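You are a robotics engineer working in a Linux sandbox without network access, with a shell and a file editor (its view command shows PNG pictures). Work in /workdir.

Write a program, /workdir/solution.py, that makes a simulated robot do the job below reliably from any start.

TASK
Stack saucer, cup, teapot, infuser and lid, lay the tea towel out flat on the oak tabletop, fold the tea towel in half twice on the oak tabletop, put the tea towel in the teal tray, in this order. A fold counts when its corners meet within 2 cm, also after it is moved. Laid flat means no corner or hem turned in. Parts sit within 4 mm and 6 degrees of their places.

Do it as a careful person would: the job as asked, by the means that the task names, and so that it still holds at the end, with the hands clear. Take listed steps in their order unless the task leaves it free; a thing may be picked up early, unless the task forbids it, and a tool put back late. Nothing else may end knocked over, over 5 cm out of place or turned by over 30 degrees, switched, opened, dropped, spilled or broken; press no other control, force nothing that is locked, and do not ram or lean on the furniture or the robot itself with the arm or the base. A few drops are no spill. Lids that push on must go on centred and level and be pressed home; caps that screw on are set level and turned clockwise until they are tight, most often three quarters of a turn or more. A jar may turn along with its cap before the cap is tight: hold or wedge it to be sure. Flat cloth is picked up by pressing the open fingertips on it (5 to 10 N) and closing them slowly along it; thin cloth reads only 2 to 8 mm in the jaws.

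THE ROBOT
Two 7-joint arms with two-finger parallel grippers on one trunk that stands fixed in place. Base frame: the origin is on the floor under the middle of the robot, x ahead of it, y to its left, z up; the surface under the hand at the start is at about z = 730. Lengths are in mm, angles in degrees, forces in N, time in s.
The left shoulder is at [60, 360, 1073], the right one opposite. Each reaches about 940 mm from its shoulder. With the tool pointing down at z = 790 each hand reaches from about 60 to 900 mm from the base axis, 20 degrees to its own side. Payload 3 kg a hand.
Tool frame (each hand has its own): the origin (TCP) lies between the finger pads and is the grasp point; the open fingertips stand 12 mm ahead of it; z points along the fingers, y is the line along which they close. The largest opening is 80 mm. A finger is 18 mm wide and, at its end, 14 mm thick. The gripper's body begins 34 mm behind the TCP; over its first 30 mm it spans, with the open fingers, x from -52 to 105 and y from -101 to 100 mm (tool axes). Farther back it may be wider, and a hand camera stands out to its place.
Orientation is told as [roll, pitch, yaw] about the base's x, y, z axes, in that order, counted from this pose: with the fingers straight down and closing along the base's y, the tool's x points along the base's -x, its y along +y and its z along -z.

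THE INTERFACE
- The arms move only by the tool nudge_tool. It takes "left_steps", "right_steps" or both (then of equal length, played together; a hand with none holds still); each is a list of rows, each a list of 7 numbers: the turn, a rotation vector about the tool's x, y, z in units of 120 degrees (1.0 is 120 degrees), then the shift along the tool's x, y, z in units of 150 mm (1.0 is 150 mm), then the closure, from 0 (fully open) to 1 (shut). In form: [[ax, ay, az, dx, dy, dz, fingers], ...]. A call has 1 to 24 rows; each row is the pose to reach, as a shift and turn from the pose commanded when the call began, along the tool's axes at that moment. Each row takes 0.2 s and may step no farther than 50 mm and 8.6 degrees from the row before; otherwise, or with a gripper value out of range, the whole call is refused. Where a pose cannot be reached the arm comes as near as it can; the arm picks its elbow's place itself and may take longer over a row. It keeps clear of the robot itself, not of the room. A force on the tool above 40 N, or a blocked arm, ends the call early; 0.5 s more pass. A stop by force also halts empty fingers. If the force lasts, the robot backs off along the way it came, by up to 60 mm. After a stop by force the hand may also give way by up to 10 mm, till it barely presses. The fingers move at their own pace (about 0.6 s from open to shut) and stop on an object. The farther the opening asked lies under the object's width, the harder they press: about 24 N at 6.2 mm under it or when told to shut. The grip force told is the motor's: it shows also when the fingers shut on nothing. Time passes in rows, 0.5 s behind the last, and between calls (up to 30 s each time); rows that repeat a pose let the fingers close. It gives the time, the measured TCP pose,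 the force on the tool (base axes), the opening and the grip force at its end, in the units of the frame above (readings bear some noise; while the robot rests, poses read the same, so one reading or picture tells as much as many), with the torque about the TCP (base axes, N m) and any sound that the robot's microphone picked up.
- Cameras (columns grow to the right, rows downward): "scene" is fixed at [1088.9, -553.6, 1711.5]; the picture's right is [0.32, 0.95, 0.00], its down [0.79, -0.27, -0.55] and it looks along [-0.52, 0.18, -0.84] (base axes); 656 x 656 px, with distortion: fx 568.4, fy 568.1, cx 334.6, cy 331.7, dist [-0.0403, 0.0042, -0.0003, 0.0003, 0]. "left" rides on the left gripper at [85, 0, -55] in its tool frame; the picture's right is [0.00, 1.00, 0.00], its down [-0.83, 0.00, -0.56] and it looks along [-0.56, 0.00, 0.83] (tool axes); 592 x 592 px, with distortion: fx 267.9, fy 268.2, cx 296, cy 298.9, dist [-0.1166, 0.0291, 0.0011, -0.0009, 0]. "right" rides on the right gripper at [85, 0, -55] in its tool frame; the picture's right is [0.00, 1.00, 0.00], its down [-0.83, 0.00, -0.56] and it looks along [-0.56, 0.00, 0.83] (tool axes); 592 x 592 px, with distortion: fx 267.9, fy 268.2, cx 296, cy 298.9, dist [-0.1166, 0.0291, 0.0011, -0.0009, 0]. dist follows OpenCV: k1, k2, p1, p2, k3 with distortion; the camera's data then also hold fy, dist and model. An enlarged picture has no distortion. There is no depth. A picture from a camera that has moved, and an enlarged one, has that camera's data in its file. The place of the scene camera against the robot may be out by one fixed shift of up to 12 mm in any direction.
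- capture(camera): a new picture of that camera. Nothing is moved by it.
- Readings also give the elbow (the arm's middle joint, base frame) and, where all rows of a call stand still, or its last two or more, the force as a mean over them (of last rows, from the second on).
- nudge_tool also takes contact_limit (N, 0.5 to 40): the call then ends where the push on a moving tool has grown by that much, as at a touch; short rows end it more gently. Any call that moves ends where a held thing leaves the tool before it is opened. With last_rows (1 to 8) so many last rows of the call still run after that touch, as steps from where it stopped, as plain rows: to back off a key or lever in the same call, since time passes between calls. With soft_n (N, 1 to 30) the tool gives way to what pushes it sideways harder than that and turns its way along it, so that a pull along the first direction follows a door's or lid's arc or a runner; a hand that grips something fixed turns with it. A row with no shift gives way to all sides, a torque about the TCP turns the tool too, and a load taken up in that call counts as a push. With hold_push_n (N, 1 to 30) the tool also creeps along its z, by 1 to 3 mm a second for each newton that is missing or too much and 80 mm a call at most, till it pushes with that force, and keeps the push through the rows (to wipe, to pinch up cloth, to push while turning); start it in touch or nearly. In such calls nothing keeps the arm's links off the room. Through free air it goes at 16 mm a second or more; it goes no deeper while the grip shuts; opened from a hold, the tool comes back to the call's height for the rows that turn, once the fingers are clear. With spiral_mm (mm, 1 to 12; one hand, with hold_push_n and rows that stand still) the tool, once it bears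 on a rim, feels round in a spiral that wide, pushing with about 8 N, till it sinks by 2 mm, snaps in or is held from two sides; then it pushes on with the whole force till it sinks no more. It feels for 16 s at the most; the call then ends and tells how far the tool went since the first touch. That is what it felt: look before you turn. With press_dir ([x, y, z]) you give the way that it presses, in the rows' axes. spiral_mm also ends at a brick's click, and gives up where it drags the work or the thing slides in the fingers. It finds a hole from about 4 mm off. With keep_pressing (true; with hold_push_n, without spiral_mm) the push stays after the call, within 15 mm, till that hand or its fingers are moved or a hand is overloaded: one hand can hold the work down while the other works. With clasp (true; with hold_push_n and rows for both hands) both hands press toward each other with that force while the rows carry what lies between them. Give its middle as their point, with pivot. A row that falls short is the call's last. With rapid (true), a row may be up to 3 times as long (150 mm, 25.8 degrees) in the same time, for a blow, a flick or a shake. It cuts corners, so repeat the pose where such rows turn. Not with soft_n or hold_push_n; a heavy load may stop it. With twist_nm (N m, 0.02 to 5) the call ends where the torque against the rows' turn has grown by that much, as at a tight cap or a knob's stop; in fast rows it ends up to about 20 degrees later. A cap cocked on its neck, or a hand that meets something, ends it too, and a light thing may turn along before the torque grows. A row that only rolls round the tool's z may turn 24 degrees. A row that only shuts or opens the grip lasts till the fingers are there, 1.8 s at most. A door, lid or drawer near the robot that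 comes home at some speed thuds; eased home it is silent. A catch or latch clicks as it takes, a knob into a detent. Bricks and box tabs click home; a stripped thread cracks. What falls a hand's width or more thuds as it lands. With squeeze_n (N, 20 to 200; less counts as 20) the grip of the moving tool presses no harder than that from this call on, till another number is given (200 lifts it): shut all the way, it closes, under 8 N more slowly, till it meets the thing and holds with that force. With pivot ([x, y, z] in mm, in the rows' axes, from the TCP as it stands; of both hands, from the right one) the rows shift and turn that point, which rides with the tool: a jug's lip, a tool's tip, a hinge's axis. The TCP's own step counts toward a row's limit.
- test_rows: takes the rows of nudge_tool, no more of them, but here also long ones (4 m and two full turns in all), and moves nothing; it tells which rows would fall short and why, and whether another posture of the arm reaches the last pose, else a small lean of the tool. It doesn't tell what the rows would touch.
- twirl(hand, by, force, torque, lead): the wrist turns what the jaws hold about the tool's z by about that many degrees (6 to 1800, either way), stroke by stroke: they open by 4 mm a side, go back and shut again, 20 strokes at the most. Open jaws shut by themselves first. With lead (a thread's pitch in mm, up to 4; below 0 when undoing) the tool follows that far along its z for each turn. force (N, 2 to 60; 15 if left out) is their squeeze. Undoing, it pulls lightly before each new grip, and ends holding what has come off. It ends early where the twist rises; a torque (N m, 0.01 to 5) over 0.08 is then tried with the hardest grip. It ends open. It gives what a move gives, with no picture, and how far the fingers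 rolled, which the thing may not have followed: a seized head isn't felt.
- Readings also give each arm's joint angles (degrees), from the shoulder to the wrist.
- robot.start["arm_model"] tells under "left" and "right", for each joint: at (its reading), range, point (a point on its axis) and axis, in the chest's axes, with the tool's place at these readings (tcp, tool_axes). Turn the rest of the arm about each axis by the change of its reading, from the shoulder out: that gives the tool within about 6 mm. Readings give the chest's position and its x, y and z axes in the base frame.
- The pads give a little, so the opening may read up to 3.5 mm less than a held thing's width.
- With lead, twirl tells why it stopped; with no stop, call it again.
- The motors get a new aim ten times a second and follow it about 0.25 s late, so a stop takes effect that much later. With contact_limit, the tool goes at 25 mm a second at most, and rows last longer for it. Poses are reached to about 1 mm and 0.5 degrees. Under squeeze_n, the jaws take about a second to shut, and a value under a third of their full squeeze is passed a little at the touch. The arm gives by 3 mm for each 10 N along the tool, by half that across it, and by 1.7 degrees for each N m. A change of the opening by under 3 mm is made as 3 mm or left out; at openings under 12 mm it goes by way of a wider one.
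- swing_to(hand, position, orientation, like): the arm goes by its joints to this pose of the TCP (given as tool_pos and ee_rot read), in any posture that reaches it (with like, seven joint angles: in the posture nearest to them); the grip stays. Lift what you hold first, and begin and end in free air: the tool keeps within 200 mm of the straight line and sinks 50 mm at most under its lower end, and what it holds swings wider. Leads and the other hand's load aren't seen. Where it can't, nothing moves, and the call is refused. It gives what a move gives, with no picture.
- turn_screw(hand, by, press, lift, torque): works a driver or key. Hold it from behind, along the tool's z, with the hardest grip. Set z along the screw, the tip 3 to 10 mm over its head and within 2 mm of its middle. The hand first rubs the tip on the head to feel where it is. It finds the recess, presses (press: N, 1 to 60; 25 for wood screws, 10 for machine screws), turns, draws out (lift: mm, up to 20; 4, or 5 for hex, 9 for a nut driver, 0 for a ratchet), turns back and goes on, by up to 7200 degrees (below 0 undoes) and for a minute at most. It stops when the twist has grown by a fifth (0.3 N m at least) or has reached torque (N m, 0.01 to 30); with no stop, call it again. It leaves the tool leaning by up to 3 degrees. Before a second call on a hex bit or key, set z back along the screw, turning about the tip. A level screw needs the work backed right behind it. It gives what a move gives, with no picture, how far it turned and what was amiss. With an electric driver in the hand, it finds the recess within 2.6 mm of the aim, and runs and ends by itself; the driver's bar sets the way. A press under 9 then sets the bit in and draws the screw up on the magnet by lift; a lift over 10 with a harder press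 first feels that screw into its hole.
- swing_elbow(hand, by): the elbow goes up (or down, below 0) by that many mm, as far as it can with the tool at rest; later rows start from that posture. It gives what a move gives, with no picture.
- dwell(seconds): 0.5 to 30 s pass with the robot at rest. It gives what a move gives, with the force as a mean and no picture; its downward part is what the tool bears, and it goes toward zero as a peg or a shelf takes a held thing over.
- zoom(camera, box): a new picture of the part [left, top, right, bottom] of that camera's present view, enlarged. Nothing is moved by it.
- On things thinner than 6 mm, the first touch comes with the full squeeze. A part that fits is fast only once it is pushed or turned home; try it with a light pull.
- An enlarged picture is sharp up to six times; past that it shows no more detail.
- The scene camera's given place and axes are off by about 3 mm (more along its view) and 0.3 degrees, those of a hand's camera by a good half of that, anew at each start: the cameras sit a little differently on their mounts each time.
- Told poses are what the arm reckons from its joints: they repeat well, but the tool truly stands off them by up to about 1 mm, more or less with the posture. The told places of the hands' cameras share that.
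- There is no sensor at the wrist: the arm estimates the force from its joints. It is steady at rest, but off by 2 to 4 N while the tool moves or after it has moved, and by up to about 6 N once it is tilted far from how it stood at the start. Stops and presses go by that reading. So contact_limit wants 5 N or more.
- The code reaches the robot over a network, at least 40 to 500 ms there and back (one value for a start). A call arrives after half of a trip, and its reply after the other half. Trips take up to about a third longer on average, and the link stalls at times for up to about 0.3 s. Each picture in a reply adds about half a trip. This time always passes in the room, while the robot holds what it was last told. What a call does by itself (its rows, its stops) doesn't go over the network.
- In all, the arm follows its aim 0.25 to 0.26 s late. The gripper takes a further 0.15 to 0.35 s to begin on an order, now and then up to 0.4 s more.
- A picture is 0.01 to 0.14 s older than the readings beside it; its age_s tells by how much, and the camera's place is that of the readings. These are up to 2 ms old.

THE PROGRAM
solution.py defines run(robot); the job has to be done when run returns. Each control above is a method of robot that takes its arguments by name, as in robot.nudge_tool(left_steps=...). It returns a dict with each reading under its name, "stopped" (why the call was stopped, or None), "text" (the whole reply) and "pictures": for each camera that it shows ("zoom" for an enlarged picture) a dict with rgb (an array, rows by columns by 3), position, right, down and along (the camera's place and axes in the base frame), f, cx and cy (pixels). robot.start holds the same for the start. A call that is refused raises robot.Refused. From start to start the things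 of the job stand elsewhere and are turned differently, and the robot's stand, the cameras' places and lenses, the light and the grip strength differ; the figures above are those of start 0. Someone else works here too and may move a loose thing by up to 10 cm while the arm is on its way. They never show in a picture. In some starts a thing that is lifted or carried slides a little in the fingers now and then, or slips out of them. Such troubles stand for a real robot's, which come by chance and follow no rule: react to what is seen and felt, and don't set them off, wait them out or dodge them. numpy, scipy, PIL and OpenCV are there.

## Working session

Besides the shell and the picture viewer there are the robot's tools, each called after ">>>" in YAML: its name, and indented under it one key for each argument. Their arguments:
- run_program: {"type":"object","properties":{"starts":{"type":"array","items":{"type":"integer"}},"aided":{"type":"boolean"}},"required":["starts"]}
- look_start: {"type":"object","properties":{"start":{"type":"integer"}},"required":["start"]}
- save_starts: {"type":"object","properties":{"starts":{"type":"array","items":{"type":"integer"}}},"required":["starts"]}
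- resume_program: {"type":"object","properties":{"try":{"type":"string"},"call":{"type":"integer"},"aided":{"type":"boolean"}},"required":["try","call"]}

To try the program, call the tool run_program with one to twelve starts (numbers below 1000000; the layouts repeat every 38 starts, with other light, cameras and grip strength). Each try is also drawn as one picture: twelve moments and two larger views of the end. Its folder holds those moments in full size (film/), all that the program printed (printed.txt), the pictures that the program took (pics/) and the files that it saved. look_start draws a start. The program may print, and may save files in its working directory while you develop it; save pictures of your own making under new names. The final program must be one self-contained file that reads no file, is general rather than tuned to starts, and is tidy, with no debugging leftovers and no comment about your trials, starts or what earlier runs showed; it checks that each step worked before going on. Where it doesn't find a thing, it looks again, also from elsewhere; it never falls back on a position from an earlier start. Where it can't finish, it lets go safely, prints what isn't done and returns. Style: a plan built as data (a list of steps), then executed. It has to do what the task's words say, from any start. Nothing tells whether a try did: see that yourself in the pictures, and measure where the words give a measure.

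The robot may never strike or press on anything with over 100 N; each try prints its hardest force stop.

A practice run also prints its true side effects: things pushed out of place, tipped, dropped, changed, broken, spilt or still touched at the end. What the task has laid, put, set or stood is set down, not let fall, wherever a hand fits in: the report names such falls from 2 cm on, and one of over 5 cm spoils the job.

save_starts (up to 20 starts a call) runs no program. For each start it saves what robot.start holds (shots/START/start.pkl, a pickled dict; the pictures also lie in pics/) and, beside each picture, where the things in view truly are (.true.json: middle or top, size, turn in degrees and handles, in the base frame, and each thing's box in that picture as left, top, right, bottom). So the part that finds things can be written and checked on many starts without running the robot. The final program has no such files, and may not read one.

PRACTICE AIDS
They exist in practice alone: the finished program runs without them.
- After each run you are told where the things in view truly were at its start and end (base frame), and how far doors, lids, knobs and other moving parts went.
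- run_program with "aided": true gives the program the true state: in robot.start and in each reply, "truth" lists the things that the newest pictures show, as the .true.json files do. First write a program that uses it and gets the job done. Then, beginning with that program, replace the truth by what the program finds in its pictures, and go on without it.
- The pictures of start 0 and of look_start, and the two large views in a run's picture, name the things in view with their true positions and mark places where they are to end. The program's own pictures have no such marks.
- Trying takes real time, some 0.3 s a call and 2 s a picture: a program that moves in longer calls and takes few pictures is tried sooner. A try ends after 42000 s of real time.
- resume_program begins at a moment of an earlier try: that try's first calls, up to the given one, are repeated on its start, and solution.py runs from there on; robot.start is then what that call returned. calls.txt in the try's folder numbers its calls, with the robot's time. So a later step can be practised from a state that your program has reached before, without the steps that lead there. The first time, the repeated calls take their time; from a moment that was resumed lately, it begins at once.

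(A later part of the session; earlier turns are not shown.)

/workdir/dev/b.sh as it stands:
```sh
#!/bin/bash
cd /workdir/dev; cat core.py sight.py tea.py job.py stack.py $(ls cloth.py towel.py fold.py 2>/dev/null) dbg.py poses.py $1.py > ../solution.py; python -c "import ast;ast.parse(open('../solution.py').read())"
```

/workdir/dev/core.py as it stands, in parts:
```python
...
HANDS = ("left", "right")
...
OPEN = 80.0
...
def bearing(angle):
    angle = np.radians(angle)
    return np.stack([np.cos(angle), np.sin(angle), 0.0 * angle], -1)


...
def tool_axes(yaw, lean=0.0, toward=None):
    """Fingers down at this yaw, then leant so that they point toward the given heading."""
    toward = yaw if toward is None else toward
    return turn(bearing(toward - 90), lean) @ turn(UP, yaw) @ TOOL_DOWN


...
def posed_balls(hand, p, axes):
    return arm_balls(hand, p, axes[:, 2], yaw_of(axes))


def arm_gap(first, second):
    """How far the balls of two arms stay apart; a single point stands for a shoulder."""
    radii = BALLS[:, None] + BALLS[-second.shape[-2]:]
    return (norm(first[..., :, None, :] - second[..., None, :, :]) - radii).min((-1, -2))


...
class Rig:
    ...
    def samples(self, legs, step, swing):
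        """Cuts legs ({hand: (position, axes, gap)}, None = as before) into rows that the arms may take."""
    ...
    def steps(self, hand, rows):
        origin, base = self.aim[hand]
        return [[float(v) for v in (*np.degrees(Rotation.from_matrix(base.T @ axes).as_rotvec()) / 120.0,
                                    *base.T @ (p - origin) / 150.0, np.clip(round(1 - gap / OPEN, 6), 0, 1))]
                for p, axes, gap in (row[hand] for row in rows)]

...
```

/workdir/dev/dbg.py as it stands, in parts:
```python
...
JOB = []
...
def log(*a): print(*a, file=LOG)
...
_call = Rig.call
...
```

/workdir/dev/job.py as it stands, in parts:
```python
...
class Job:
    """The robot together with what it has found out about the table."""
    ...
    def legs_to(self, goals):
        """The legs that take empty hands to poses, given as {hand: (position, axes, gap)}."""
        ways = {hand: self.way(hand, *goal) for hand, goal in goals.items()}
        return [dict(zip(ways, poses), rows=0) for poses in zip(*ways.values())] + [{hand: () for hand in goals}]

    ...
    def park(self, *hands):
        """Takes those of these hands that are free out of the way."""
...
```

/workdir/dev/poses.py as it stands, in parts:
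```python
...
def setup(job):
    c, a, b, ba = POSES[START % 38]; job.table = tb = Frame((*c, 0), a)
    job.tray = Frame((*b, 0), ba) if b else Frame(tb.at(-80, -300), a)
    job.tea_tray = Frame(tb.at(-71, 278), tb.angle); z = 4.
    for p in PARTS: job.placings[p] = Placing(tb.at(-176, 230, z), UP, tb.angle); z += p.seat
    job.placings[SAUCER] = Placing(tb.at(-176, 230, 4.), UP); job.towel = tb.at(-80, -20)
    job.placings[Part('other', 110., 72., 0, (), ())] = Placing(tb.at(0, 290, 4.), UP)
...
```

```bash
cd /workdir; cat dev/towel.py
```

```text
# ---------------------------------------------------------------- finding corners in the air

DIAGONAL = 456.0


def beside(tip, toward, back, up, lean):
    return tip - bearing(toward) * back + UP * up, tool_axes(toward, lean)


def approach(hand, tip):
    """The heading along which a hand can best reach up to a point in the air."""
    swing = np.interp(norm((tip - SHOULDER[hand])[:2]), (350.0, 550.0, 650.0, 750.0), (80.0, 60.0, 42.0, 36.0))
    return azimuth(hand, tip) + (swing if hand == "right" else -swing)


def looking_poses(hand, tip):
    side = 1.0 if hand == "right" else -1.0
    return [beside(tip, approach(hand, tip) + side * swing, 215.0, 110.0, 85.0) for swing in (22.0, 0.0, -22.0)]


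def reaching_poses(tip, toward):
    """Poses that bring the fingers, pointing upward, round a hanging corner from below."""
    return [beside(tip, toward, *place) for place in ((170.0, -30.0, 120.0), (15.0, -40.0, 125.0), (0.0, 20.0, 125.0))]


def legs_to_look(job, hand, tip):
    first, *rest = looking_poses(hand, tip)
    return [{hand: pose} for pose in job.rig.route(hand, job.rig.aim[hand], first, OPEN) + rest]


def hang_up(job, holder, twist):
    """Lifts the towel clear of the table, to where the other hand can reach its lower end. Gives that place."""
    taker, options = other(holder), []
    for u, v, h in product(np.arange(-200.0, -39.0, 40.0), np.arange(-100.0, 101.0, 40.0), (300.0, 345.0, 390.0)):
        tip = job.table.at(u, v, h)
        if pointing_for_reach(holder, tip + UP * DIAGONAL)[1]:
            room = min(arm_room(job, taker, *pose) for pose in reaching_poses(tip, approach(taker, tip))[:2])
            distance = norm((tip - SHOULDER[taker])[:2])
            options.append((norm(tip - job.table.at(-100.0, -20.0, 300.0)) / 10.0 + lacking(room, 60.0, 5.0)
                            + lacking(130.0, abs(distance - 570.0), 20.0), tip))
    options.sort(key=lambda option: option[0])
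    for rank in RANKS[RANKS < len(options)]:
        tip = options[rank][1]
        toward = approach(taker, tip)
        stages = [raised(job, [holder], 300.0), {holder: (tip + UP * DIAGONAL, toward + 180.0 + twist)}]
        reaching = [{taker: pose} for pose in reaching_poses(tip, toward)]
        if job.rig.can(legs_through(job, stages) + legs_to_look(job, taker, tip) + reaching):
            note('station', holder, rank, options[rank][0], job.table.local(tip))
            convey(job, stages)
            return tip
    raise Failed("no place was found to hang the towel")


def find_lowest_corner(job, hand, guess):
    """Looks at the hanging towel from three sides, and again if it ends far from the guess."""
    for _ in range(2):
        legs, views = legs_to_look(job, hand, guess), []
        if not job.rig.can(legs):
            break
        for part in (legs[:-2], legs[-2:-1], legs[-1:]):
            job.rig.play(part + [{hand: ()}])
            views.append(job.rig.capture(hand))
            note('look', 'low')
        tip, is_corner = lowest_point(views, guess)
        note('lowest', tip, 'low', is_corner, 'length', norm(tip - job.rig.aim[other(hand)][0]))
        if abs(tip[2] - guess[2]) < 110.0:
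            return tip, is_corner
        guess = at_height(guess, np.clip(tip[2] - 30.0, guess[2], guess[2] + 170.0))
    raise Failed("the lower end of the hanging towel was not found")


def levelling_legs(job, taker, tip, toward):
    """Legs that swing two hands from one above the other to side by side, with the tools turning downward."""
    holder = other(taker)
    top = job.rig.aim[holder][0]
    span, legs = np.clip(norm(top - tip) - 70.0, 250.0, 370.0), []
    for share in (1 / 3, 2 / 3, 1.0):
        line = bearing(toward) * np.sin(share * np.pi / 2) + UP * np.cos(share * np.pi / 2)
        middle = at_height((top + tip) / 2, np.interp(share, (0, 1), ((top + tip)[2] / 2, tip[2] + 120.0)))
        legs.append(poses_of({taker: (middle - line * span / 2, toward), holder: (middle + line * span / 2, toward + 180.0)}))
        if share < 1.0:
            legs[-1][taker] = beside(middle - line * span / 2, toward, 0.0, 0.0, 125.0 * (1.0 - share))
    return legs


def take_lowest_corner(job, holder, twist):
    """Hangs the towel from one hand and takes its lowest corner with the other. Gives how far down that hung."""
    rig, taker = job.rig, other(holder)
    tip, is_corner = find_lowest_corner(job, taker, hang_up(job, holder, twist))
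    length = norm(tip - rig.aim[holder][0])
    for swing in (0.0, 12.0, -12.0, 24.0, -24.0):
        toward = approach(taker, tip) + swing
        poses, levelling = reaching_poses(tip, toward), levelling_legs(job, taker, tip, toward)
        if min(arm_room(job, taker, *pose) for pose in poses) > 10.0 and rig.can([{taker: pose} for pose in poses] + levelling):
            break
    else:
        raise Failed("the hand does not get to the hanging corner")
    rig.move(taker, *poses[:2])
    rig.move(taker, poses[2], (), (None, None, 0.0), step=22.0)
    note('air', swing, rig.width(taker), 'held', rig.capture(taker))
    if not job.holds(taker):
        rig.move(taker, (None, None, OPEN), *poses[1::-1], looking_poses(taker, tip)[1])
        raise Failed("the hanging corner was not gripped")
    if not rig.play(levelling, step=40.0) or not all(map(job.holds, HANDS)):
        raise Failed("the towel slipped out of the fingers")
    note('level', 'held')
    job.cornered = job.cornered | {taker} if is_corner else job.cornered - {taker}
    return length


def hand_over(job, keeper):
    """Brings both hands close together high above the table and lets one of them go."""
    rig, hand, path = job.rig, other(keeper), ((0.0, 630.0),)
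    lays = lays_over(job, np.arange(-260.0, -19.0, 40.0), np.arange(-100.0, 121.0, 40.0), np.arange(-150.0, -29.0, 20.0), 1.0)
    here = {hand: p for hand, (p, _) in rig.aim.items()}
    costs = sum(norm(p - here[hand]) for hand, (p, _) in lays.stages(250.0, path)[0].items()) / 30.0
    costs += lacking(-job.table.outside(TABLE_HALF, lays.at(0.0, 0.0)), 100.0)
    convey(job, best_lay(job, "hand the towel over", lays, costs, 250.0, path).stages(250.0, path))
    rig.move(hand, (None, None, OPEN))
    p, axes = rig.aim[hand]
    p = p + unit(p - rig.aim[keeper][0]) * 130.0
    rig.move(hand, (p, leant_for_reach(hand, p, yaw_of(axes))))


# ---------------------------------------------------------------- laying the towel out

SHORT_SPAN = 295.0
CROWN = ((240.0, 290.0), (232.0, 238.0), (130.0, 182.0), (0.0, 105.0))
SPREAD = ((405.0, 425.0), (400.0, 392.0), (280.0, 320.0), (125.0, 170.0), (50.0, 100.0), (15.0, 50.0), (0.0, 28.0))


def pinching_cost(job, hand, points, spread):
    """A cost for how badly a hand could pinch at points that may turn out so far from these."""
    return (lacking(spare_reach(hand, at_height(points, TABLE_Z + 14.0)), spread)
            + lacking(clear_of_trays(job, points), spread + 30.0)
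            + lacking(-job.table.outside(TABLE_HALF, points), spread + 10.0)
            + lacking(clear_of_china(job, points), spread + 70.0))


class Lays:
    """Ways for both hands to lay the towel down, moving square to the line between them with the cloth trailing.

    Each has the middle between the hands at its end, the heading from the left hand to the right one, and each
    hand's yaw against that line.
    """

    def __init__(self, *fields):
        self.fields = np.broadcast_arrays(*fields)
        self.x, self.y, self.angle, self.side, *self.grips = self.fields

    def __getitem__(self, index):
        return Lays(*(field[index] for field in self.fields))

    def at(self, along, back, h=0.0):
        middle = np.stack([self.x, self.y, np.full_like(self.x, TABLE_Z + h)], -1)
        return middle + bearing(self.angle) * along + bearing(self.angle + 90.0 * self.side) * back

    def stages(self, span, path):
        return [{hand: (self.at(way * span / 2, back, h), self.angle + grip)
                 for hand, way, grip in zip(HANDS, (-1, 1), self.grips)} for back, h in path]


def lays_over(job, us, vs, angles, side):
    u, v, angle = (x.ravel() for x in np.meshgrid(us, vs, angles))
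    return Lays(*job.table.at(u, v).T[:2], job.table.angle + angle, side, 0.0, 0.0)


def best_lay(job, what, lays, costs, span, path):
    """Chooses among lays with their costs, and with yaws that twist the cloth in the fingers little."""
    aim = job.rig.aim
    line = heading(aim["right"][0] - aim["left"][0])
    reach = sum(lacking(spare_reach(hand, p), -60.0, 20.0)
                for stage in lays.stages(span, path[::3]) for hand, (p, _) in stage.items())
    best = np.argsort(costs + reach)[:120, None, None]
    twists = np.meshgrid(*[np.arange(-90.0, 91.0, 30.0)] * 2)
    lays = Lays(*lays[best].fields[:4], *(yaw_of(aim[hand][1]) - line + twist for hand, twist in zip(HANDS, twists)))
    stages = lays.stages(span, path)
    costs = costs[best] + sum((twist / 20.0) ** 2 for twist in twists) + sum(stage_cost(job, x) for x in stages) / 3
    for hand in HANDS:
        roll = wrist_roll(hand, *stages[0][hand]) - wrist_roll(hand, aim[hand][0], yaw_of(aim[hand][1]))
        costs += IMPOSSIBLE * (np.abs(roll) > 190.0)
    lift = raised(job, HANDS, 200.0)
    return lays[choose(job, what, costs, lambda index: [lift] + lays[index].stages(span, path))]


def hang_taut(job, lay, path, longest):
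    """Lifts the towel to the start of a path and pulls it taut. Gives how far apart the hands then are."""
    span = norm(job.rig.aim["left"][0] - job.rig.aim["right"][0])
    convey(job, [raised(job, HANDS, 200.0)] + lay.stages(np.clip(span - 15.0, 190.0, longest - 85.0), path[:1]))
    return stretch(job, longest)


def across_line(pinches, line):
    """Ways to pinch, with a cost where the pleat would not run along a line."""
    return [(cost + 12.0 * np.sin(np.radians(yaw - heading(line))) ** 2, point, yaw) for cost, point, yaw in pinches]


def take_two(job, pairs):
    """Pinches the best of some pairs (cost, tip, tip) with both hands. Tells whether they got to one."""
    options = []
    for cost, *tips in pairs:
        for order in (tips, tips[::-1]):
            line = order[1].point - order[0].point
            ways = {hand: across_line(tip.pinches, line) for hand, tip in zip(HANDS, order)}
            turned = lacking(70.0, abs(wrap(heading(line) - job.table.angle + 90.0)), 4.0)
            lifted = crowding(*(arm_balls(hand, tip.point + UP * 200.0, -UP, heading(line)) for hand, tip in zip(HANDS, order)))
            options += [(cost + more + turned + lifted, poses) for more, poses in press_pairs(job, ways, 40.0)]
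    try:
        poses = reachable(job, [option for option in options if option[0] < 300.0], 40.0)
    except Failed:
        return False
    if not pinch(job, poses, 40.0):
        raise Failed("the towel was not gripped by both hands")
    return True


def take_anywhere(job, outline):
    """Pinches the towel with one hand, at best on a square corner far from its middle."""
    ways = [(cost + abs(tip.angle - 90.0) / 6.0 + (240.0 - norm(tip.point - outline.middle)) / 4.0, point, yaw)
            for tip in outline.tips() for cost, point, yaw in tip.pinches]
    ways += [(110.0, outline.middle, yaw) for yaw in (0.0, 60.0, 120.0)]
    if not pinch(job, reachable(job, [x for hand in HANDS for x in press_poses(job, hand, ways, 44.0)], 44.0), 44.0):
        raise Failed("the towel was not gripped")


def next_corner(lays, keeper, back=165.0):
    """Where the corner a short edge from the keeper's lies, once the towel hung by its diagonal has been trailed."""
    return lays.at(105.0 if keeper == "right" else -105.0, back)


def keeper_cost(job, lays, keeper):
    """The cost of lays if this hand is to keep its corner and the other one is to take the next."""
    hand, corner, touchdown = other(keeper), next_corner(lays, keeper), next_corner(lays, keeper, CROWN[1][0])
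    cost = pinching_cost(job, hand, corner, 45.0) + 60.0 * (keeper not in job.cornered)
    cost += lacking(np.minimum(-job.table.outside(TABLE_HALF, touchdown), clear_of_trays(job, touchdown)), 65.0, 5.0)
    return cost + stage_cost(job, {hand: (corner + UP * 14.0, lays.angle), keeper: lays.stages(440.0, CROWN)[-1][keeper]}) / 2


def crown_lays(job):
    """The ways to trail the towel's two free corners on the table, with their costs."""
    lays = lays_over(job, np.arange(-100.0, 141.0, 20.0), np.arange(-160.0, 61.0, 20.0), np.arange(-135.0, -44.0, 15.0), -1.0)
    costs = np.minimum(*(keeper_cost(job, lays, keeper) for keeper in HANDS))
    costs += np.abs(wrap(lays.angle - job.table.angle + 90.0)) / 10.0
    for (back, h), along in product(CROWN, np.linspace(-230.0, 230.0, 9)):
        hem = lays.at(along, back, h - min(h, 222.0, 380.0 - 1.45 * abs(along)))
        costs += lacking(clear_of_china(job, hem), 35.0, 6.0)
    return lays, costs + sum(lacking(spare_reach(hand, p), -110.0, 12.0) for hand, (p, _) in lays.stages(440.0, CROWN)[-1].items())


def lay_crown(job, lays, costs):
    """Pulls the diagonal taut and trails the corners that hang below it on the table.

    Gives the hand that is to let go, and where the corner next to the other hand should lie.
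    """
    lay = best_lay(job, "hang the towel by its diagonal", lays, costs, 450.0, CROWN)
    span = hang_taut(job, lay, CROWN, 475.0) - 8.0
    note('crown', 'held')
    convey(job, lay.stages(span, CROWN), step=30.0)
    keeper = min(HANDS, key=lambda keeper: keeper_cost(job, lay, keeper))
    return other(keeper), next_corner(lay, keeper)


def take_next_corner(job, hand, place):
    """Lets a hand go and pinches with it the corner that lies near a place."""
    keeper = other(hand)
    p, axes = job.rig.aim[keeper]
    held = at_height(p, TABLE_Z)
    for aside in (0.5, 0.25):
        leant = leant_for_reach(keeper, p, yaw_of(axes), unit(place - held) * aside)
        if job.clearance(p, leant, 0.0, job.posts()) > 20.0 and job.rig.can([{keeper: (p, leant)}]):
            job.rig.move(keeper, (p, leant))
            break
    for gap in (44.0, 56.0):
        release(job, [hand])
        tips = Outline([job.look(place, 340.0)], job.table).tips()
        note('tips', job.table.local(place), [(job.table.local(tip.point)[:2].astype(int), int(tip.angle)) for tip in tips], 'towel')
        ways = [(cost + norm(tip.point - place) / 4.0 + abs(tip.angle - 90.0) / 4.0, point, yaw)
                for tip in tips if 150.0 < norm(tip.point - held) < 290.0 and norm(tip.point - place) < 110.0 and tip.angle < 125.0
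                for cost, point, yaw in across_line(tip.pinches, tip.point - held)]
        if not ways:
            raise Failed("the towel's next corner did not show")
        if pinch(job, reachable(job, press_poses(job, hand, ways, gap), gap), gap):
            return
    raise Failed("the towel's next corner was not gripped")


def lane(job):
    """The line between the trays, as a place along the table's v, that the towel is best laid along."""
    lines = job.table.at(np.linspace(-270.0, 120.0, 14), np.arange(-120.0, 120.0, 2.0)[:, None])
    costs = lacking(clear_of_trays(job, lines).min(1), TOWEL[1] / 2 + 45.0, 20.0)
    costs += lacking(clear_of_trays(job, lines).min(1), TOWEL[1] / 2 + 10.0, 1.0)
    reach = [lacking(spare_reach(hand, lines[:, end] + UP * 14.0), 5.0, 6.0) for hand in HANDS for end in (1, -2)]
    return job.table.local(lines[np.argmin(costs + np.minimum(reach[0] + reach[3], reach[1] + reach[2])), 0])[1]


def spread(job):
    """Draws the towel by the two held corners onto the table, till they are past its near edge."""
    middle = lane(job)
    lays = lays_over(job, np.arange(-380.0, -279.0, 12.5), middle + np.arange(-60.0, 16.0, 15.0), -90.0, 1.0)
    u, v, _ = job.table.local(lays.at(0.0, 0.0)).T
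    costs = np.abs(u + 330.0) / 3.0 + np.abs(v - middle) / 3.0
    costs += lacking(clear_of_trays(job, job.table.at(-100.0, v)), TOWEL[1] / 2 + 10.0, 3.0)
    lay = best_lay(job, "spread the towel", lays, costs, 235.0, SPREAD)
    span = hang_taut(job, lay, SPREAD, SHORT_SPAN + 10.0)
    if span > SHORT_SPAN:
        raise Failed("the hands did not have a short edge of the towel")
    note('edge', 'held')
    convey(job, lay.stages(span - 6.0, SPREAD), step=30.0)
    job.towel = lay.at(0.0, 230.0)


def draw_onto_table(job):
    """Lets the held corners drop over the table's edge and draws the towel back up by its far end."""
    goal = job.table.at(TOWEL[0] - TABLE_HALF[0] - 8.0, lane(job))
    hand = min(HANDS, key=lambda hand: -min(spare_reach(hand, p + UP * 14.0) for p in (goal, goal - job.table.u * 100.0)))
    release(job, [hand])
    outline = Outline([job.look(job.towel, 400.0)], job.table)
    note('laid', outline, 'towel')
    u, v, _ = job.table.local(outline.rim).T
    if u.max() < -170.0:
        raise Failed("too little of the towel lay on the table")
    far = u > u.max() - 90.0
    middle = (v[far].min() + v[far].max()) / 2
    point = job.table.at(np.median(u[far & (np.abs(v - middle) < 50.0)]) - 20.0, middle)
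    options = []
    for cost, poses in press_poses(job, hand, [(0.0, goal, job.table.angle)], OPEN):
        p, axes = poses[hand]
        start = at_height(point, p[2])
        options.append((cost + job.pose_cost(hand, start, axes, OPEN, job.posts()), {hand: (start, axes)}))
    poses = reachable(job, options, OPEN)
    press(job, poses, OPEN, 7.0, False)
    release(job, [other(hand)])
    job.rig.move(hand, (job.rig.aim[hand][0] + goal - point,), (), step=12.0, hold_push_n=7.0,
                 press_dir=[float(x) for x in -poses[hand][1][2]])
    release(job, [hand], OPEN)
    job.towel = goal - job.table.u * 180.0


def set_down_cloth(job):
    """Opens the hands, after laying whatever cloth they hold on the free part of the table."""
    holders = sorted((hand for hand in HANDS if job.holds(hand)), key=lambda hand: spare_reach(hand, job.table.at(-100.0, 0.0, 50.0)))
    release(job, [hand for hand in HANDS if hand not in holders[-1:] and job.rig.gap[hand] < OPEN], OPEN)
    for hand in holders[-1:]:
        job.park(other(hand))
        ends = job.table.grid(200.0, 120.0, 20.0)[:, :, None]
        yaws = yaw_of(job.rig.aim[hand][1]) + np.array([0.0, -60.0, 60.0])
        stages = [{hand: (ends + job.table.u * u + UP * h, yaws)} for u, h in ((160.0, 470.0), (150.0, 330.0), (0.0, 35.0))]
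        costs = sum(stage_cost(job, stage) for stage in stages) + norm(ends - job.table.at(-150.0, -20.0)) / 5.0
        costs += lacking(clear_of_china(job, ends), 130.0) + lacking(-job.table.outside(TABLE_HALF, ends), 80.0)
        lift = raised(job, [hand], 300.0)
        index = choose(job, "set the towel down", costs, lambda i: [lift] + [candidate(i, costs.shape, x) for x in stages])
        job.rig.play(legs_through(job, [lift] + [candidate(index, costs.shape, stage) for stage in stages]), step=35.0)
        job.towel = at_height(job.rig.aim[hand][0], TABLE_Z) + job.table.u * 80.0
        release(job, [hand], OPEN)


def short_edges(outline):
    """Pairs of square corners, with costs, that lie a short edge apart on a towel that is mostly open."""
    pairs = []
    for a, b in combinations(outline.tips(), 2):
        flaws = abs(norm(a.point - b.point) - TOWEL[1]), abs(a.angle - 90.0), abs(b.angle - 90.0)
        depth = abs(np.cross(unit(a.point - b.point), outline.middle - a.point)[2])
        if outline.area > 0.65 * TOWEL.prod() and flaws[0] < 40.0 and max(flaws[1:]) < 22.0 and depth > 145.0:
            pairs.append((sum(flaws) / 2.0, a, b))
    return pairs


def take_short_edge(job, attempt):
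    """From the towel in one hand or both, gets to both holding the ends of a short edge."""
    holder = max((hand for hand in HANDS if job.holds(hand)), key=lambda hand: hand in job.cornered)
    for count in range(4):
        if job.holds(other(holder)):
            hand_over(job, holder)
        elif job.rig.gap[other(holder)] < OPEN:
            release(job, [other(holder)], OPEN)
            job.park(other(holder))
        length = take_lowest_corner(job, holder, (0.0, 70.0, -70.0)[attempt % 3])
        holder = other(holder)
        if length > 410.0 - 10.0 * count:
            lays, costs = crown_lays(job)
            note('crown cost', costs.min(), sorted(job.cornered))
            if costs.min() < 50.0 + 30.0 * count:
                return take_next_corner(job, *lay_crown(job, lays, costs))
    raise Failed("the towel did not hang open")


def open_out(job, attempt):
    """One round of getting a short edge into the hands and spreading the towel by it."""
    if len(job.free_hands()) < 2:
        take_short_edge(job, attempt)
    elif not take_two(job, short_edges(job.outline)):
        take_anywhere(job, job.outline)
        take_short_edge(job, attempt)
    spread(job)
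    draw_onto_table(job)


def is_flat(job, outline):
    frame, size = outline.box(job.table.angle)
    corners, deepest = outline.dents(frame, size)
    note('flat', job.table.local(frame.centre), frame.angle - job.table.angle, size, corners, deepest, 'towel')
    return np.all(size > TOWEL - 9.0) and corners.max() < 10.0 and deepest < 10.0


# ---------------------------------------------------------------- folding

def fold_lengthwise(job):
    """Lifts the towel by both ends of its middle line and lays it down sideways."""
    outline = job.outline
    frame, size = outline.box(job.table.angle)
    ends = [frame.at(u, outline.edges_across(frame, u * 0.92).mean()) for u in (22.0 - size[0] / 2, size[0] / 2 - 22.0)]
    angle = heading(ends[1] - ends[0])
    poses = reachable(job, [option for near in HANDS for option in press_pairs(
        job, {near: [(0.0, ends[0], angle)], other(near): [(0.0, ends[1], angle)]}, 60.0)], 60.0)
    if not pinch(job, poses, 60.0):
        raise Failed("the towel's ends were not gripped")
    creases, sides = np.arange(20.0, 121.0, 10.0)[:, None], np.array([1.0, -1.0])

    def lay(crease, side):
        return [{hand: (at_height(p, TABLE_Z + h) + frame.v * np.asarray((crease - back) * side)[..., None], yaw_of(axes))
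                 for hand, (p, axes) in poses.items()} for back, h in ((140, 170), (130, 135), (50, 65), (0, 22))]

    costs = sum(stage_cost(job, stage) for stage in lay(creases, sides)) + ((creases - 70.0) / 20.0) ** 2
    lift = raised(job, HANDS, 170.0)
    i, j = choose(job, "lay the fold down", costs, lambda i: [lift] + lay(creases[i[0], 0], sides[i[1]]))
    convey(job, [lift], step=30.0)
    convey(job, lay(creases[i, 0], sides[j]), step=25.0)
    release(job, HANDS)
    job.towel = frame.at(0.0, (creases[i, 0] - 60.0) * sides[j])
    job.outline = see_towel(job, closely=True)
    frame, size = job.outline.box(job.table.angle)
    note('fold1', sides[j], job.table.local(frame.centre), frame.angle - job.table.angle, size, [np.diff(job.outline.edges_across(frame, u)) for u in (-160, 160)], 'towel')


def take_with_one_hand(job, point, yaw, gap, stages_of):
    """Pinches the towel at a point with the hand that can best go on through stages. Gives those."""
    options = []
    for hand in HANDS:
        for cost, poses in press_poses(job, hand, [(0.0, point, yaw)], gap):
            options.append((cost + sum(stage_cost(job, x) for x in stages_of(hand, yaw_of(poses[hand][1]))), poses))
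    poses = reachable(job, options, gap)
    if not pinch(job, poses, gap, 8.0):
        raise Failed("the towel was not gripped")
    (hand, (_, axes)), = poses.items()
    return hand, stages_of(hand, yaw_of(axes))


def fold_across(job):
    """Lifts the folded strip by its middle and lays it down toward the robot."""
    frame, size = job.outline.box(job.table.angle)
    middle = frame.at(0.0, 0.0)

    def stages_of(hand, yaw):
        return [{hand: (frame.at(u, 0.0, h), yaw)}
                for u, h in ((0, 120), (0, 235), (110, 225), (100, 185), (-10, 100), (-75, 50), (-95, 24))]

    hand, stages = take_with_one_hand(job, middle, frame.angle + 90.0, OPEN, stages_of)
    convey(job, stages[:2], step=30.0)
    convey(job, stages[2:], step=25.0)
    release(job, [hand])
    job.outline = see_towel(job, closely=True)
    frame, size = job.outline.box(job.table.angle)
    note('fold2', job.table.local(frame.centre), frame.angle - job.table.angle, size, 'towel')


def put_away(job):
    """Takes the packet by its last crease and lays it in the tray."""
    job.tray = find_tray([job.look(job.tray.centre, 330.0)], job.table, tealness, TRAY_HALF, TRAY_RIM) or job.tray
    frame, size = job.outline.box(job.table.angle)
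    tray = Frame(job.tray.centre, frame.angle + wrap(job.tray.angle - frame.angle, 180.0))

    def stages_of(hand, yaw):
        turned = yaw + tray.angle - frame.angle
        return ([{hand: (frame.at(u - size[0] / 2, 0.0, h), yaw)} for u, h in ((30, 60), (110, 160), (170, 245))]
                + [{hand: (tray.at(100.0 - 170.0 * s, 0.0, 24.0 + 170.0 * h), turned)}
                   for s, h in ((0.0, 1.3), (0.03, 1.1), (0.1, 0.9), (0.55, 0.45), (0.85, 0.15), (1.0, 0.0))])

    hand, stages = take_with_one_hand(job, frame.at(18.0 - size[0] / 2, 0.0), frame.angle + 90.0, 60.0, stages_of)
    convey(job, stages[:4], step=30.0)
    convey(job, stages[4:], step=20.0)
    release(job, [hand], 60.0)
    job.towel = tray.centre
    job.outline = see_towel(job)
    note('tray', job.tray.outside(TRAY_HALF, job.outline.rim).max(), 'towel')
```

```bash
cd /workdir; cat dev/stack.py dev/e24.py dev/m1.py; grep -E "MISS" runs/051*/log.txt runs/047*/log.txt runs/048*/log.txt | cut -c1-160
```

```text
# ---------------------------------------------------------------- stacking

HOVER = 95.0


def sight_part(job, hand, part, guess):
    """The part's placing from where the hand is, or None if it isn't near the guess."""
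    view = job.rig.zoom(hand, guess.at(part.height * 0.7), part.radius + 28.0)
    placing, match = fit_part(view, part, guess, 10.0)
    marks = mark_match([view], [surfaces(view)], part, placing.foot, placing.axis, on_ground=False)
    note('sight', part, placing, match, marks)
    if match < 0.33 or marks < 0.65 or placing.tilt() > 25.0:
        return None
    if part.limbs:
        placing.handle += wrap(handle_heading([view], part, placing) - placing.handle,
                               180.0 if part is TEAPOT else 360.0)
    return placing


def measure(job, hand, part, last=None):
    """The mean of two looks at a part from opposite sides, or None if it isn't near where it was."""
    guess = job.placings[part]
    job.hover(guess.at(part.height), HOVER, [hand], last)
    if hand not in job.rig.cast:
        job.capture(hand)
    first = sight_part(job, hand, part, guess)
    if first is None:
        return None
    job.turn_half_round(hand)
    guess = Placing(first.at(part.height) - guess.axis * part.height, guess.axis, first.handle)
    second = sight_part(job, hand, part, guess)
    if second is None or norm((first.at(part.height) - second.at(part.height))[:2]) > 12.0:
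        return None
    placing = Placing((first.foot + second.foot) / 2, unit(first.axis + second.axis), (first.handle + second.handle) / 2)
    note('measure', part, placing)
    return placing


def find_again(job, part):
    """Searches round a part's last place, then over the whole table."""
    places = [job.placings[part].foot] + [job.table.at(u, v) for u, v in ((-60, 260), (-60, 0), (100, 200), (-60, -260))]
    taken = [(neighbour, placing.foot) for neighbour, placing in job.placings.items() if neighbour is not part]
    views = []
    for place in places:
        views.append(job.look(at_height(place, TABLE_Z), 330.0))
        found = search_parts(views, [part], job.table, taken)
        if found:
            job.placings[part] = found[part]
            if part.limbs:
                found[part].handle = handle_heading(views, part, found[part])
            return
    raise Failed("the %s was not found" % part.name)


def floor_under(job, p):
    """The height of the tabletop or of the tea tray's floor at a point."""
    on_tray = np.all(np.abs(job.tea_tray.local(p)[:2]) < TEA_TRAY_HALF)
    return TABLE_Z + TRAY_FLOOR * on_tray


def inspect(job, hand, part, last=None):
    """Measures a part from close by, following it if it has been moved. Heights are taken from what it stands on."""
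    for _ in range(3):
        placing = measure(job, hand, part, last)
        if placing:
            middle, base = placing.at(part.height * 0.8), job.under.get(part)
            floor = job.placings[base].foot[2] + base.seat if base else floor_under(job, middle)
            if placing.tilt() < 2.5:
                placing.foot, placing.axis = middle - UP * part.height * 0.8, UP
            if abs(placing.foot[2] - floor) < 8.0:
                placing.foot[2] = floor + 0.6 * part.radius * norm(placing.axis[:2])
            job.placings[part] = placing
            return placing
        find_again(job, part)
    raise Failed("the %s could not be measured" % part.name)


def grasp_pose(part, placing, yaw, side, lean):
    """The tool's pose on a part; side tells on which side of the tool the part's axis lies."""
    radius, height, inward = part.grip
    across = bearing(yaw + 90.0) * side
    axes = turn(np.cross(across, UP), inward) @ tool_axes(yaw, lean)
    return placing.foot + tipped(placing.axis) @ (UP * height - across * radius), tipped(placing.axis) @ axes


def seat_of(job, base):
    """The placing that the next part has when it sits on the base."""
    placing = job.placings[base]
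    return Placing(placing.at(base.height * 0.8) + UP * (base.seat - base.height * 0.8), UP, placing.handle)


def plan_transfer(job, part, seat, spins, hands=HANDS):
    """Chooses hand, grasp and one of the turns for taking a part to a placing."""
    source = job.placings[part]
    posts, end_posts = job.posts(skip=[part]), job.posts(skip=PARTS[:PARTS.index(part) + 1])
    grasps = [(yaw, 1.0) for yaw in np.arange(0.0, 360.0, 15.0)]
    if part is CUP:
        grasps = [(source.handle + way - 90.0 * side, side) for way in (0.0, 90.0, -90.0) for side in (1.0, -1.0)]
    options = []
    for hand, (yaw, side), lean in product(hands, grasps, (0.0, 10.0, -10.0, 20.0, -20.0, -30.0)):
        p, axes = grasp_pose(part, source, yaw, side, lean)
        cost = job.pose_cost(hand, p, axes, part.jaws[0], posts) + strain(hand, at_height(p, seat.foot[2] + 90.0), axes)
        cost += abs(lean) * (3.0 if part is TEAPOT else 1.0) + job.turn_cost(hand, p, axes)
        cost += norm(job.rig.aim[hand][0] - p) / 50.0
        for spin in spins if cost < IMPOSSIBLE else ():
            q, final = grasp_pose(part, seat, yaw + spin, side, lean)
            roll = abs(wrist_roll(hand, q, yaw + spin) - wrist_roll(hand, p, yaw))
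            total = cost + job.pose_cost(hand, q, final, part.jaws[0], end_posts) + roll / 20.0
            options.append((total + strain(hand, q + UP * 70.0, final), hand, yaw, side, lean, spin))
    if not options or min(options)[0] >= IMPOSSIBLE:
        raise Failed("no hand can take the %s to its place" % part.name)
    note('plan', part, min(options))
    return min(options)[1:]


def holds(rig, hand, part):
    return abs(rig.width(hand) - part.jaws[1]) < 3.5


def let_go(job, hand, gap, rise=70.0):
    rig = job.rig
    p, axes = rig.aim[hand]
    rig.move(hand, (None, None, gap))
    rig.move(hand, (p + UP * 30.0,), (p + UP * rise,), step=30.0)


def pick(job, hand, part, p, axes):
    """Closes the hand on a part at a pose. Gives how far the tool stands from that pose, in its own axes."""
    rig, gap, wanted = job.rig, part.jaws[0], p
    job.park(other(hand))
    above = p + job.placings[part].axis * 20.0
    job.go({hand: (above + UP * 30.0, axes, gap)})
    clear = rig.move(hand, (above,), (), step=15.0, contact_limit=8.0)
    if clear and part is TEAPOT:
        rig.move(hand, (p - UP * 7.0,), step=8.0, contact_limit=5.0)
        wanted = p = at_height(p, rig.pose(hand)[0][2] + 2.0)
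    if clear and rig.move(hand, (p,), step=8.0, contact_limit=8.0):
        rig.move(hand, (None, None, 0.0))
    if not holds(rig, hand, part):
        let_go(job, hand, gap)
        raise Failed("the %s was not gripped" % part.name)
    return axes.T @ (rig.pose(hand)[0] - wanted) * [1.0, 0.0, 1.0]


def carry(job, hand, part, p, axes):
    """Takes the held part to a pose of the tool, no higher than needed."""
    rig = job.rig
    here, now = rig.aim[hand]
    posts = job.posts(skip=[part])
    track = np.linspace(here, p, 12)[:, None, :2]
    near = np.linalg.norm(track - posts[:, :2], axis=-1).min(0) < posts[:, 2] + part.grip[0] + 90.0
    z = max(p[2], here[2] + 25.0, posts[near, 3].max(initial=0.0) + part.grip[1] + 15.0)
    across = rig.route(hand, (at_height(here, z), now), (at_height(p, z), axes))
    rig.move(hand, (here + UP * 12.0,), (at_height(here, z),), *across, (p,), (), step=28.0, swing=6.0)
    if not holds(rig, hand, part):
        job.under.pop(part, None)
        job.placings[part] = Placing(at_height(rig.pose(hand)[0], TABLE_Z), UP)
        let_go(job, hand, part.jaws[0])
        find_again(job, part)
        raise Failed("the %s slipped out of the fingers" % part.name)


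def lower(job, hand, p, axes, beyond):
    """Lowers the held part until it bears on something. Gives the height left to the pose, or None without a touch."""
    rig = job.rig
    rig.move(hand, (at_height(p, rig.aim[hand][0][2]), axes), ())
    if rig.move(hand, (p - UP * beyond,), step=5.0, contact_limit=6.0):
        return None
    return rig.pose(hand)[0][2] - p[2]


def put_down(job, hand, part, spot, p, axes):
    """Stands the held part on a free spot, for which the tool has this pose."""
    carry(job, hand, part, p + UP * 25.0, axes)
    lower(job, hand, p, axes, 10.0)
    job.under.pop(part, None)
    job.placings[part] = spot
    let_go(job, hand, part.jaws[0])


def take_off(job, part):
    """Takes a part off the stack and back to where it came from."""
    spot = job.homes[part]
    spins = [wrap(spot.handle - job.placings[part].handle)] if part.limbs else (-45.0, 0.0, 45.0)
    hand, yaw, side, lean, spin = plan_transfer(job, part, spot, spins)
    pick(job, hand, part, *grasp_pose(part, job.placings[part], yaw, side, lean))
    put_down(job, hand, part, spot, *grasp_pose(part, spot, yaw + spin, side, lean))


def plan_stacking(job, part, base, hands=HANDS):
    """Chooses hand, grasp and turn for putting a part on its base. Handles end up along the table's depth."""
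    handle, spins = job.placings[part].handle, np.arange(-90.0, 91.0, 45.0)
    if part.limbs:
        spins = [wrap(job.table.angle + way - handle) for way in (0.0, 180.0)]
    if part is TEAPOT:
        spins = [wrap(job.placings[base].handle - handle)]
    return plan_transfer(job, part, seat_of(job, base), spins, hands)


def stack(job, part, base):
    """Puts a part on its base and checks how it sits."""
    if part in job.under:
        take_off(job, part)
    hand = plan_stacking(job, part, base)[0]
    inspect(job, hand, base)
    source = inspect(job, hand, part, plan_stacking(job, part, base, [hand])[1])
    hand, yaw, side, lean, spin = plan_stacking(job, part, base, [hand])
    grasp = grasp_pose(part, source, yaw, side, lean)
    miss = pick(job, hand, part, *grasp)
    seat = seat_of(job, base)
    p, axes = grasp_pose(part, seat, yaw + spin, side, lean)
    p = p + axes @ miss
    carry(job, hand, part, p + UP * (base.height - base.seat + 12.0), axes)
    left = lower(job, hand, p, axes, 4.0)
    note('down', part, left, job.capture(hand))
    if left is None or left > 7.0:
        put_down(job, hand, part, source, *grasp)
        raise Failed("the %s did not go into the %s" % (part.name, base.name))
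    job.homes[part], job.under[part] = source, base
    job.placings[part] = Placing(seat.foot.copy(), UP, source.handle + spin)
    let_go(job, hand, part.jaws[0])
    placing = inspect(job, hand, part)
    off = placing.at(part.height * 0.8) - seat.at(part.height * 0.8)
    note('seated', part, off, placing.tilt())
    if placing.tilt() > 3.0 or norm(off[:2]) > 2.8 or abs(off[2]) > 6.0:
        raise Failed("the %s does not sit on the %s" % (part.name, base.name))
def setup(job):
    rig = job.rig; T = lambda n: truth(rig, n)
    t = T('oak tabletop'); job.table = tb = Frame(np.array(t['top'], float), t['yaw'] + 90)
    t = TRUTH.get('basket'); job.tray = Frame(np.array(t['top'], float), t['yaw'] + 90) if t else Frame(tb.at(-80, -300), tb.angle)
    job.tea_tray = Frame(tb.at(-71, 278), tb.angle); z = 4.
    for p in PARTS: job.placings[p] = Placing(tb.at(-176, 230, z), UP, tb.angle); z += p.seat
    job.placings[SAUCER] = Placing(tb.at(-176, 230, 4.), UP); job.towel = tb.at(-50, 0)
    job.placings[Part('other', 110., 72., 0, (), ())] = Placing(tb.at(0, 290, 4.), UP)
LIMIT = 190
def run(robot):
    job = Job(robot); JOB.append(job); setup(job)
    try:
        for it in range(8):
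            if len(job.free_hands()) == 2:
                release(job, [h for h in HANDS if job.rig.gap[h] < OPEN], OPEN)
                job.outline = see_towel(job); note('STATE', it, job.rig.reading['time_s'])
                if is_flat(job, job.outline) or job.outline.area > 0.95 * TOWEL.prod():
                    job.outline = see_towel(job, closely=True); is_flat(job, job.outline)
                    fold_lengthwise(job); fold_across(job); put_away(job); job.park(*HANDS); note('END', job.rig.reading['time_s'])
                    break
            if job.rig.reading['time_s'] > LIMIT: break
            try: open_out(job, it)
            except Failed as e: note('FAILED', e, job.rig.reading['time_s'])
    except Exception:
        import traceback; log(traceback.format_exc())
def run(robot):
    job = Job(robot)
    try:
        survey(job); note('survey', job.table, job.tray, job.tea_tray, *[x for kv in job.placings.items() for x in kv])
        for part, base in zip(PARTS[1:], PARTS):
            for attempt in range(3):
                try: stack(job, part, base); break
                except Failed as e: note('FAILED', e)
            else: break
    except Failed as e: note('FAILED', e)
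    job.park(*HANDS)
runs/051_start3/log.txt:   > MISS fold1 pairs [1,-3,0] [-2,-3,-1] cross [394,10,0] max 396 t 204.9
runs/051_start3/log.txt:   > MISS slid #24 pairs [1,-3,0] [-2,-2,-1] cross [392,11,0] max 394 t 215.5
runs/051_start3/log.txt:   > MISS pinch2 #26 pairs [1,-3,0] [-5,-5,-1] cross [328,10,0] max 331 t 225.2
runs/051_start3/log.txt:   > MISS roll #29 pairs [1,-3,0] [-6,-5,-1] cross [230,14,0] max 234 t 228.1
runs/051_start3/log.txt:   > MISS roll #32 pairs [1,-3,0] [-6,-5,-1] cross [114,16,0] max 118 t 230.9
runs/051_start3/log.txt:   > MISS roll #35 pairs [1,-3,0] [-6,-4,-1] cross [112,14,0] max 116 t 234.0
runs/051_start3/log.txt:   > MISS roll #38 pairs [1,-2,0] [-5,-5,-1] cross [113,18,0] max 117 t 237.3
runs/051_start3/log.txt:   > MISS fold2 pairs [1,-3,0] [-4,-5,-1] cross [116,17,0] max 119 t 243.1
runs/051_start3/log.txt:   > MISS slid #51 pairs [1,-2,0] [-6,-4,-1] cross [122,15,0] max 126 t 254.4
runs/051_start3/log.txt:   > MISS scoop #57 pairs [3,-2,0] [-5,-5,-1] cross [124,13,0] max 128 t 269.0
runs/051_start3/log.txt:   > MISS rim #60 pairs [2,-3,0] [-5,-6,0] cross [114,-8,0] max 117 t 272.4
runs/051_start3/log.txt:   > MISS tray pairs [4,-2,-1] [1,0,-1] cross [110,-10,0] max 112 t 280.7
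runs/047_start3/log.txt:   > MISS fold1 pairs [2,-3,0] [-1,-1,-1] cross [390,21,0] max 392 t 210.6
runs/047_start3/log.txt:   > MISS pinch2 pairs [1,-3,0] [-2,-2,-1] cross [330,23,0] max 332 t 240.8
runs/047_start3/log.txt:   > MISS hang2 pairs [-1,2,-2] [35,-15,-36] cross [17,-14,15] max 52 t 243.9
runs/047_start3/log.txt:   > MISS fold2 pairs [-1,-5,1] [-36,-40,0] cross [16,-19,0] max 53 t 257.5
runs/047_start3/log.txt:   > MISS scoop pairs [-2,-6,1] [-34,-37,0] cross [18,-19,0] max 50 t 276.4
runs/047_start3/log.txt:   > MISS hang3 pairs [1,15,9] [2,-38,-28] cross [4,-12,10] max 47 t 282.3
runs/047_start3/log.txt:   > MISS tray pairs [7,16,1] [-30,-39,0] cross [16,-18,0] max 49 t 292.6
runs/048_start7/log.txt:   > MISS fold1 pairs [2,4,-3] [1,2,-1] cross [-388,-1,4] max 389 t 250.4
runs/048_start7/log.txt:   > MISS pinch2 pairs [2,3,-3] [2,1,-1] cross [-317,0,4] max 319 t 275.3
runs/048_start7/log.txt:   > MISS hang2 pairs [2,0,3] [-7,41,-17] cross [-12,-4,5] max 44 t 278.6
runs/048_start7/log.txt:   > MISS fold2 pairs [2,1,-2] [-25,41,2] cross [0,-9,3] max 48 t 293.2
runs/048_start7/log.txt:   > MISS scoop pairs [3,2,-2] [-23,42,2] cross [0,-9,3] max 47 t 313.1
runs/048_start7/log.txt:   > MISS hang3 pairs [7,-4,1] [-14,26,-4] cross [-30,-3,8] max 42 t 318.8
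runs/048_start7/log.txt:   > MISS tray pairs [2,-5,-1] [-8,25,3] cross [0,-6,6] max 26 t 330.2
```

```bash
cd /workdir
grep -hE "pinch" runs/04[2-9]*/log.txt runs/050*/log.txt | grep -vE "MISS" | grep -E "\([0-9.]+\)" | awk '{print $3}' | tr '\n' ' '; echo
cat > dev/e30.py <<'E'
def run(robot):
    job = Job(robot); JOB.append(job); setup(job); rig = job.rig
    job.park(*HANDS)
    c = np.array([500., -30., 800.])
    def poses(sep, line, cams, leans):
        out = {}
        for hand, way, cam, lean in zip(HANDS, (-1, 1), cams, leans):
            inward = line if way < 0 else line + 180
            yaw = inward if cam == 'o' else inward + 180
            out[hand] = (c + bearing(line) * way * sep / 2, tool_axes(yaw, lean, inward))
        return out
    def test(sep, *a):
        legs = job.legs_to({h: (*x, OPEN) for h, x in poses(330, *a).items()})[:-1] + [poses(sep, *a)]
        rows = rig.samples(legs, np.inf, np.inf)[:24]
        rep = _call(rig, "test_rows", **{h + "_steps": rig.steps(h, rows) for h in rows[0]})
        return not any("would fall short" in k for k in rep), rep['text']
    for line in (-90, -45, -10):
        for cams, leans in (('oo', (0, 0)), ('oo', (12, 12)), ('oo', (25, 25)), ('io', (0, 0)), ('io', (30, 12)), ('oi', (12, 30)), ('ii', (20, 20)), ('ii', (33, 33))):
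            ok, txt = test(330, line, cams, leans)
            if not ok: log('X', line, cams, leans, 'fails at 330', txt[:200].replace('\n', ' ')); continue
            lo, hi = 60, 330
            for _ in range(6):
                m = (lo + hi) / 2; ok, t = test(m, line, cams, leans)
                if ok: hi = m
                else: lo = m; txt = t
            P = poses(hi, line, cams, leans)
            log('X', line, cams, leans, 'min', round(hi), 'mygap', round(arm_gap(*(posed_balls(h, *P[h]) for h in HANDS))), txt[:160].replace('\n', ' '))
E
dev/b.sh e30
```

```text
(2.90) (2.50) (2.50) (4.50) (2.70) (4.50) (6.60) (5.50) (2.90) (5.40) (2.60) (3.40) (3.50) (6.40) (0.00) (0.00) (4.20) (2.90) (3.70) (3.50) (4.60) (2.90) (6.10) (2.90) (3.60) (8.60) (3.40) (2.80) (8.80) (2.40) (5.60) (4.60) (2.30) (3.60) (3.30) (7.00) (3.00) (2.60) (3.00) (3.00) (3.70) (3.60) (4.30) (13.00) (11.50) (3.60) (4.00) (12.20) (4.00) (11.20) (5.00) 
```

>>> run_program:
  starts: [3]
  aided: true

```text
start 3: the program ran to its end; ended at 20 s after 86 calls; force stops 0; side effects: none; picture: runs/052_start3/film.png
truly, at the start (base frame, mm): blue-rimmed saucer middle [435.0, 180.0, 741.0], turned -90.0 degrees; wide teacup middle [570.0, 180.0, 759.0], turned 90.0 degrees; little teapot middle [658.0, 257.0, 770.0], turned -90.0 degrees; tea infuser middle [505.0, 303.0, 758.0], turned -90.0 degrees; teapot lid middle [418.0, 303.0, 748.0], turned -90.0 degrees; tea towel middle [617.0, -49.0, 748.0], its own corners [[552.0, -31.0, 731.0], [529.0, -118.0, 742.0], [539.0, -50.0, 770.0], [708.0, 47.0, 731.0]], 29% lying open; oak tabletop top [611.0, -50.0, 730.0], turned -90.0 degrees; basket top [537.0, -345.0, 734.0], turned -93.0 degrees; teal tray middle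 [537.0, -345.0, 747.0], turned -93.0 degrees; wooden tea tray middle [540.0, 228.0, 737.0], turned -90.0 degrees
truly, at the end (base frame, mm): blue-rimmed saucer middle [435.0, 180.0, 741.0], turned -90.0 degrees; wide teacup middle [570.0, 180.0, 759.0], turned 90.0 degrees; little teapot middle [658.0, 257.0, 770.0], turned -90.0 degrees; tea infuser middle [505.0, 303.0, 758.0], turned -90.0 degrees; teapot lid middle [418.0, 303.0, 748.0], turned -90.0 degrees; tea towel middle [617.0, -49.0, 748.0], its own corners [[552.0, -31.0, 731.0], [529.0, -118.0, 742.0], [539.0, -50.0, 770.0], [708.0, 47.0, 731.0]], 29% lying open; oak tabletop top [611.0, -50.0, 730.0], turned -90.0 degrees; basket top [537.0, -345.0, 734.0], turned -93.0 degrees
```

```bash
cd /workdir; grep -E "^X|Trace|Error" runs/052*/log.txt | cut -c1-220
```

```text
X -90 oo (0, 0) min 77 mygap -47 left hand would fall short: row 1 (row 1: the arm would meet the other arm; short by 11.0 mm and 2.0 degrees; another posture of the arm reaches the last pose) 
X -90 oo (12, 12) min 64 mygap -8 every row is in reach
X -90 oo (25, 25) min 64 mygap 20 every row is in reach
X -90 io (0, 0) min 170 mygap 21 left hand would fall short: row 1 (row 1: the arm would meet the other arm; short by 5.0 mm and 0.0 degrees; another posture of the arm reaches the last pose)
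X -90 io (30, 12) min 73 mygap -17 left hand would fall short: row 1 (row 1: joint 1, 7 at its end (1 is at the shoulder); short by 7.0 mm and 0.0 degrees; another posture of the arm reaches the 
X -90 oi (12, 30) min 64 mygap -24 every row is in reach
X -90 ii (20, 20) min 68 mygap -66 left hand would fall short: row 1 (row 1: the arm would meet the other arm; short by 14.0 mm and 1.0 degrees; another posture of the arm reaches the last pose)
X -90 ii (33, 33) min 64 mygap -65 every row is in reach
X -45 oo (0, 0) fails at 330 right hand would fall short: row 1 (row 1: joint 2, 7 at its end (1 is at the shoulder); short by 226.0 mm and 60.0 degrees; another posture of the arm reaches the last pose)
X -45 oo (12, 12) fails at 330 left hand would fall short: row 1 (row 1: the arm would meet the other arm; short by 137.0 mm and 21.0 degrees; another posture of the arm reaches the last pose) right hand would fall short
X -45 oo (25, 25) fails at 330 left hand would fall short: row 1 (row 1: joint 2, 4 at its end (1 is at the shoulder); short by 366.0 mm and 58.0 degrees; another posture of the arm reaches the last pose) right hand woul
X -45 io (0, 0) fails at 330 left hand would fall short: row 1 (row 1: the arm would meet the other arm; short by 78.0 mm and 11.0 degrees; another posture of the arm reaches the last pose) right hand would fall short: r
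X -45 io (30, 12) fails at 330 left hand would fall short: row 1 (row 1: joint 4 at its end (1 is at the shoulder); short by 263.0 mm and 38.0 degrees; another posture of the arm reaches the last pose) right hand would f
X -45 oi (12, 30) min 64 mygap -24 every row is in reach
X -45 ii (20, 20) min 64 mygap -62 every row is in reach
X -45 ii (33, 33) fails at 330 left hand would fall short: row 1 (row 1: joint 4 at its end (1 is at the shoulder); short by 276.0 mm and 40.0 degrees; another posture of the arm reaches the last pose)
X -10 oo (0, 0) fails at 330 left hand would fall short: row 1 (row 1: the arm would meet the other arm; short by 60.0 mm and 6.0 degrees; another posture of the arm reaches the last pose) right hand would fall short: ro
X -10 oo (12, 12) fails at 330 left hand would fall short: row 1 (row 1: joint 2, 4 at its end (1 is at the shoulder); short by 419.0 mm and 37.0 degrees; another posture of the arm reaches the last pose) right hand woul
X -10 oo (25, 25) fails at 330 left hand would fall short: row 1 (row 1: joint 2, 4 at its end (1 is at the shoulder); short by 469.0 mm and 44.0 degrees; another posture of the arm reaches the last pose) right hand woul
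X -10 io (0, 0) fails at 330 left hand would fall short: row 1 (row 1: joint 2, 7 at its end (1 is at the shoulder); short by 194.0 mm and 33.0 degrees; another posture of the arm reaches the last pose) right hand would 
X -10 io (30, 12) fails at 330 left hand would fall short: row 1 (row 1: joint 2, 4 at its end (1 is at the shoulder); short by 436.0 mm and 77.0 degrees; another posture of the arm reaches the last pose) right hand woul
X -10 oi (12, 30) fails at 330 left hand would fall short: row 1 (row 1: joint 2, 4 at its end (1 is at the shoulder); short by 417.0 mm and 37.0 degrees; another posture of the arm reaches the last pose)
X -10 ii (20, 20) fails at 330 left hand would fall short: row 1 (row 1: joint 2, 4 at its end (1 is at the shoulder); short by 418.0 mm and 73.0 degrees; another posture of the arm reaches the last pose)
X -10 ii (33, 33) fails at 330 left hand would fall short: row 1 (row 1: joint 2, 4 at its end (1 is at the shoulder); short by 439.0 mm and 78.0 degrees; another posture of the arm reaches the last pose)
```

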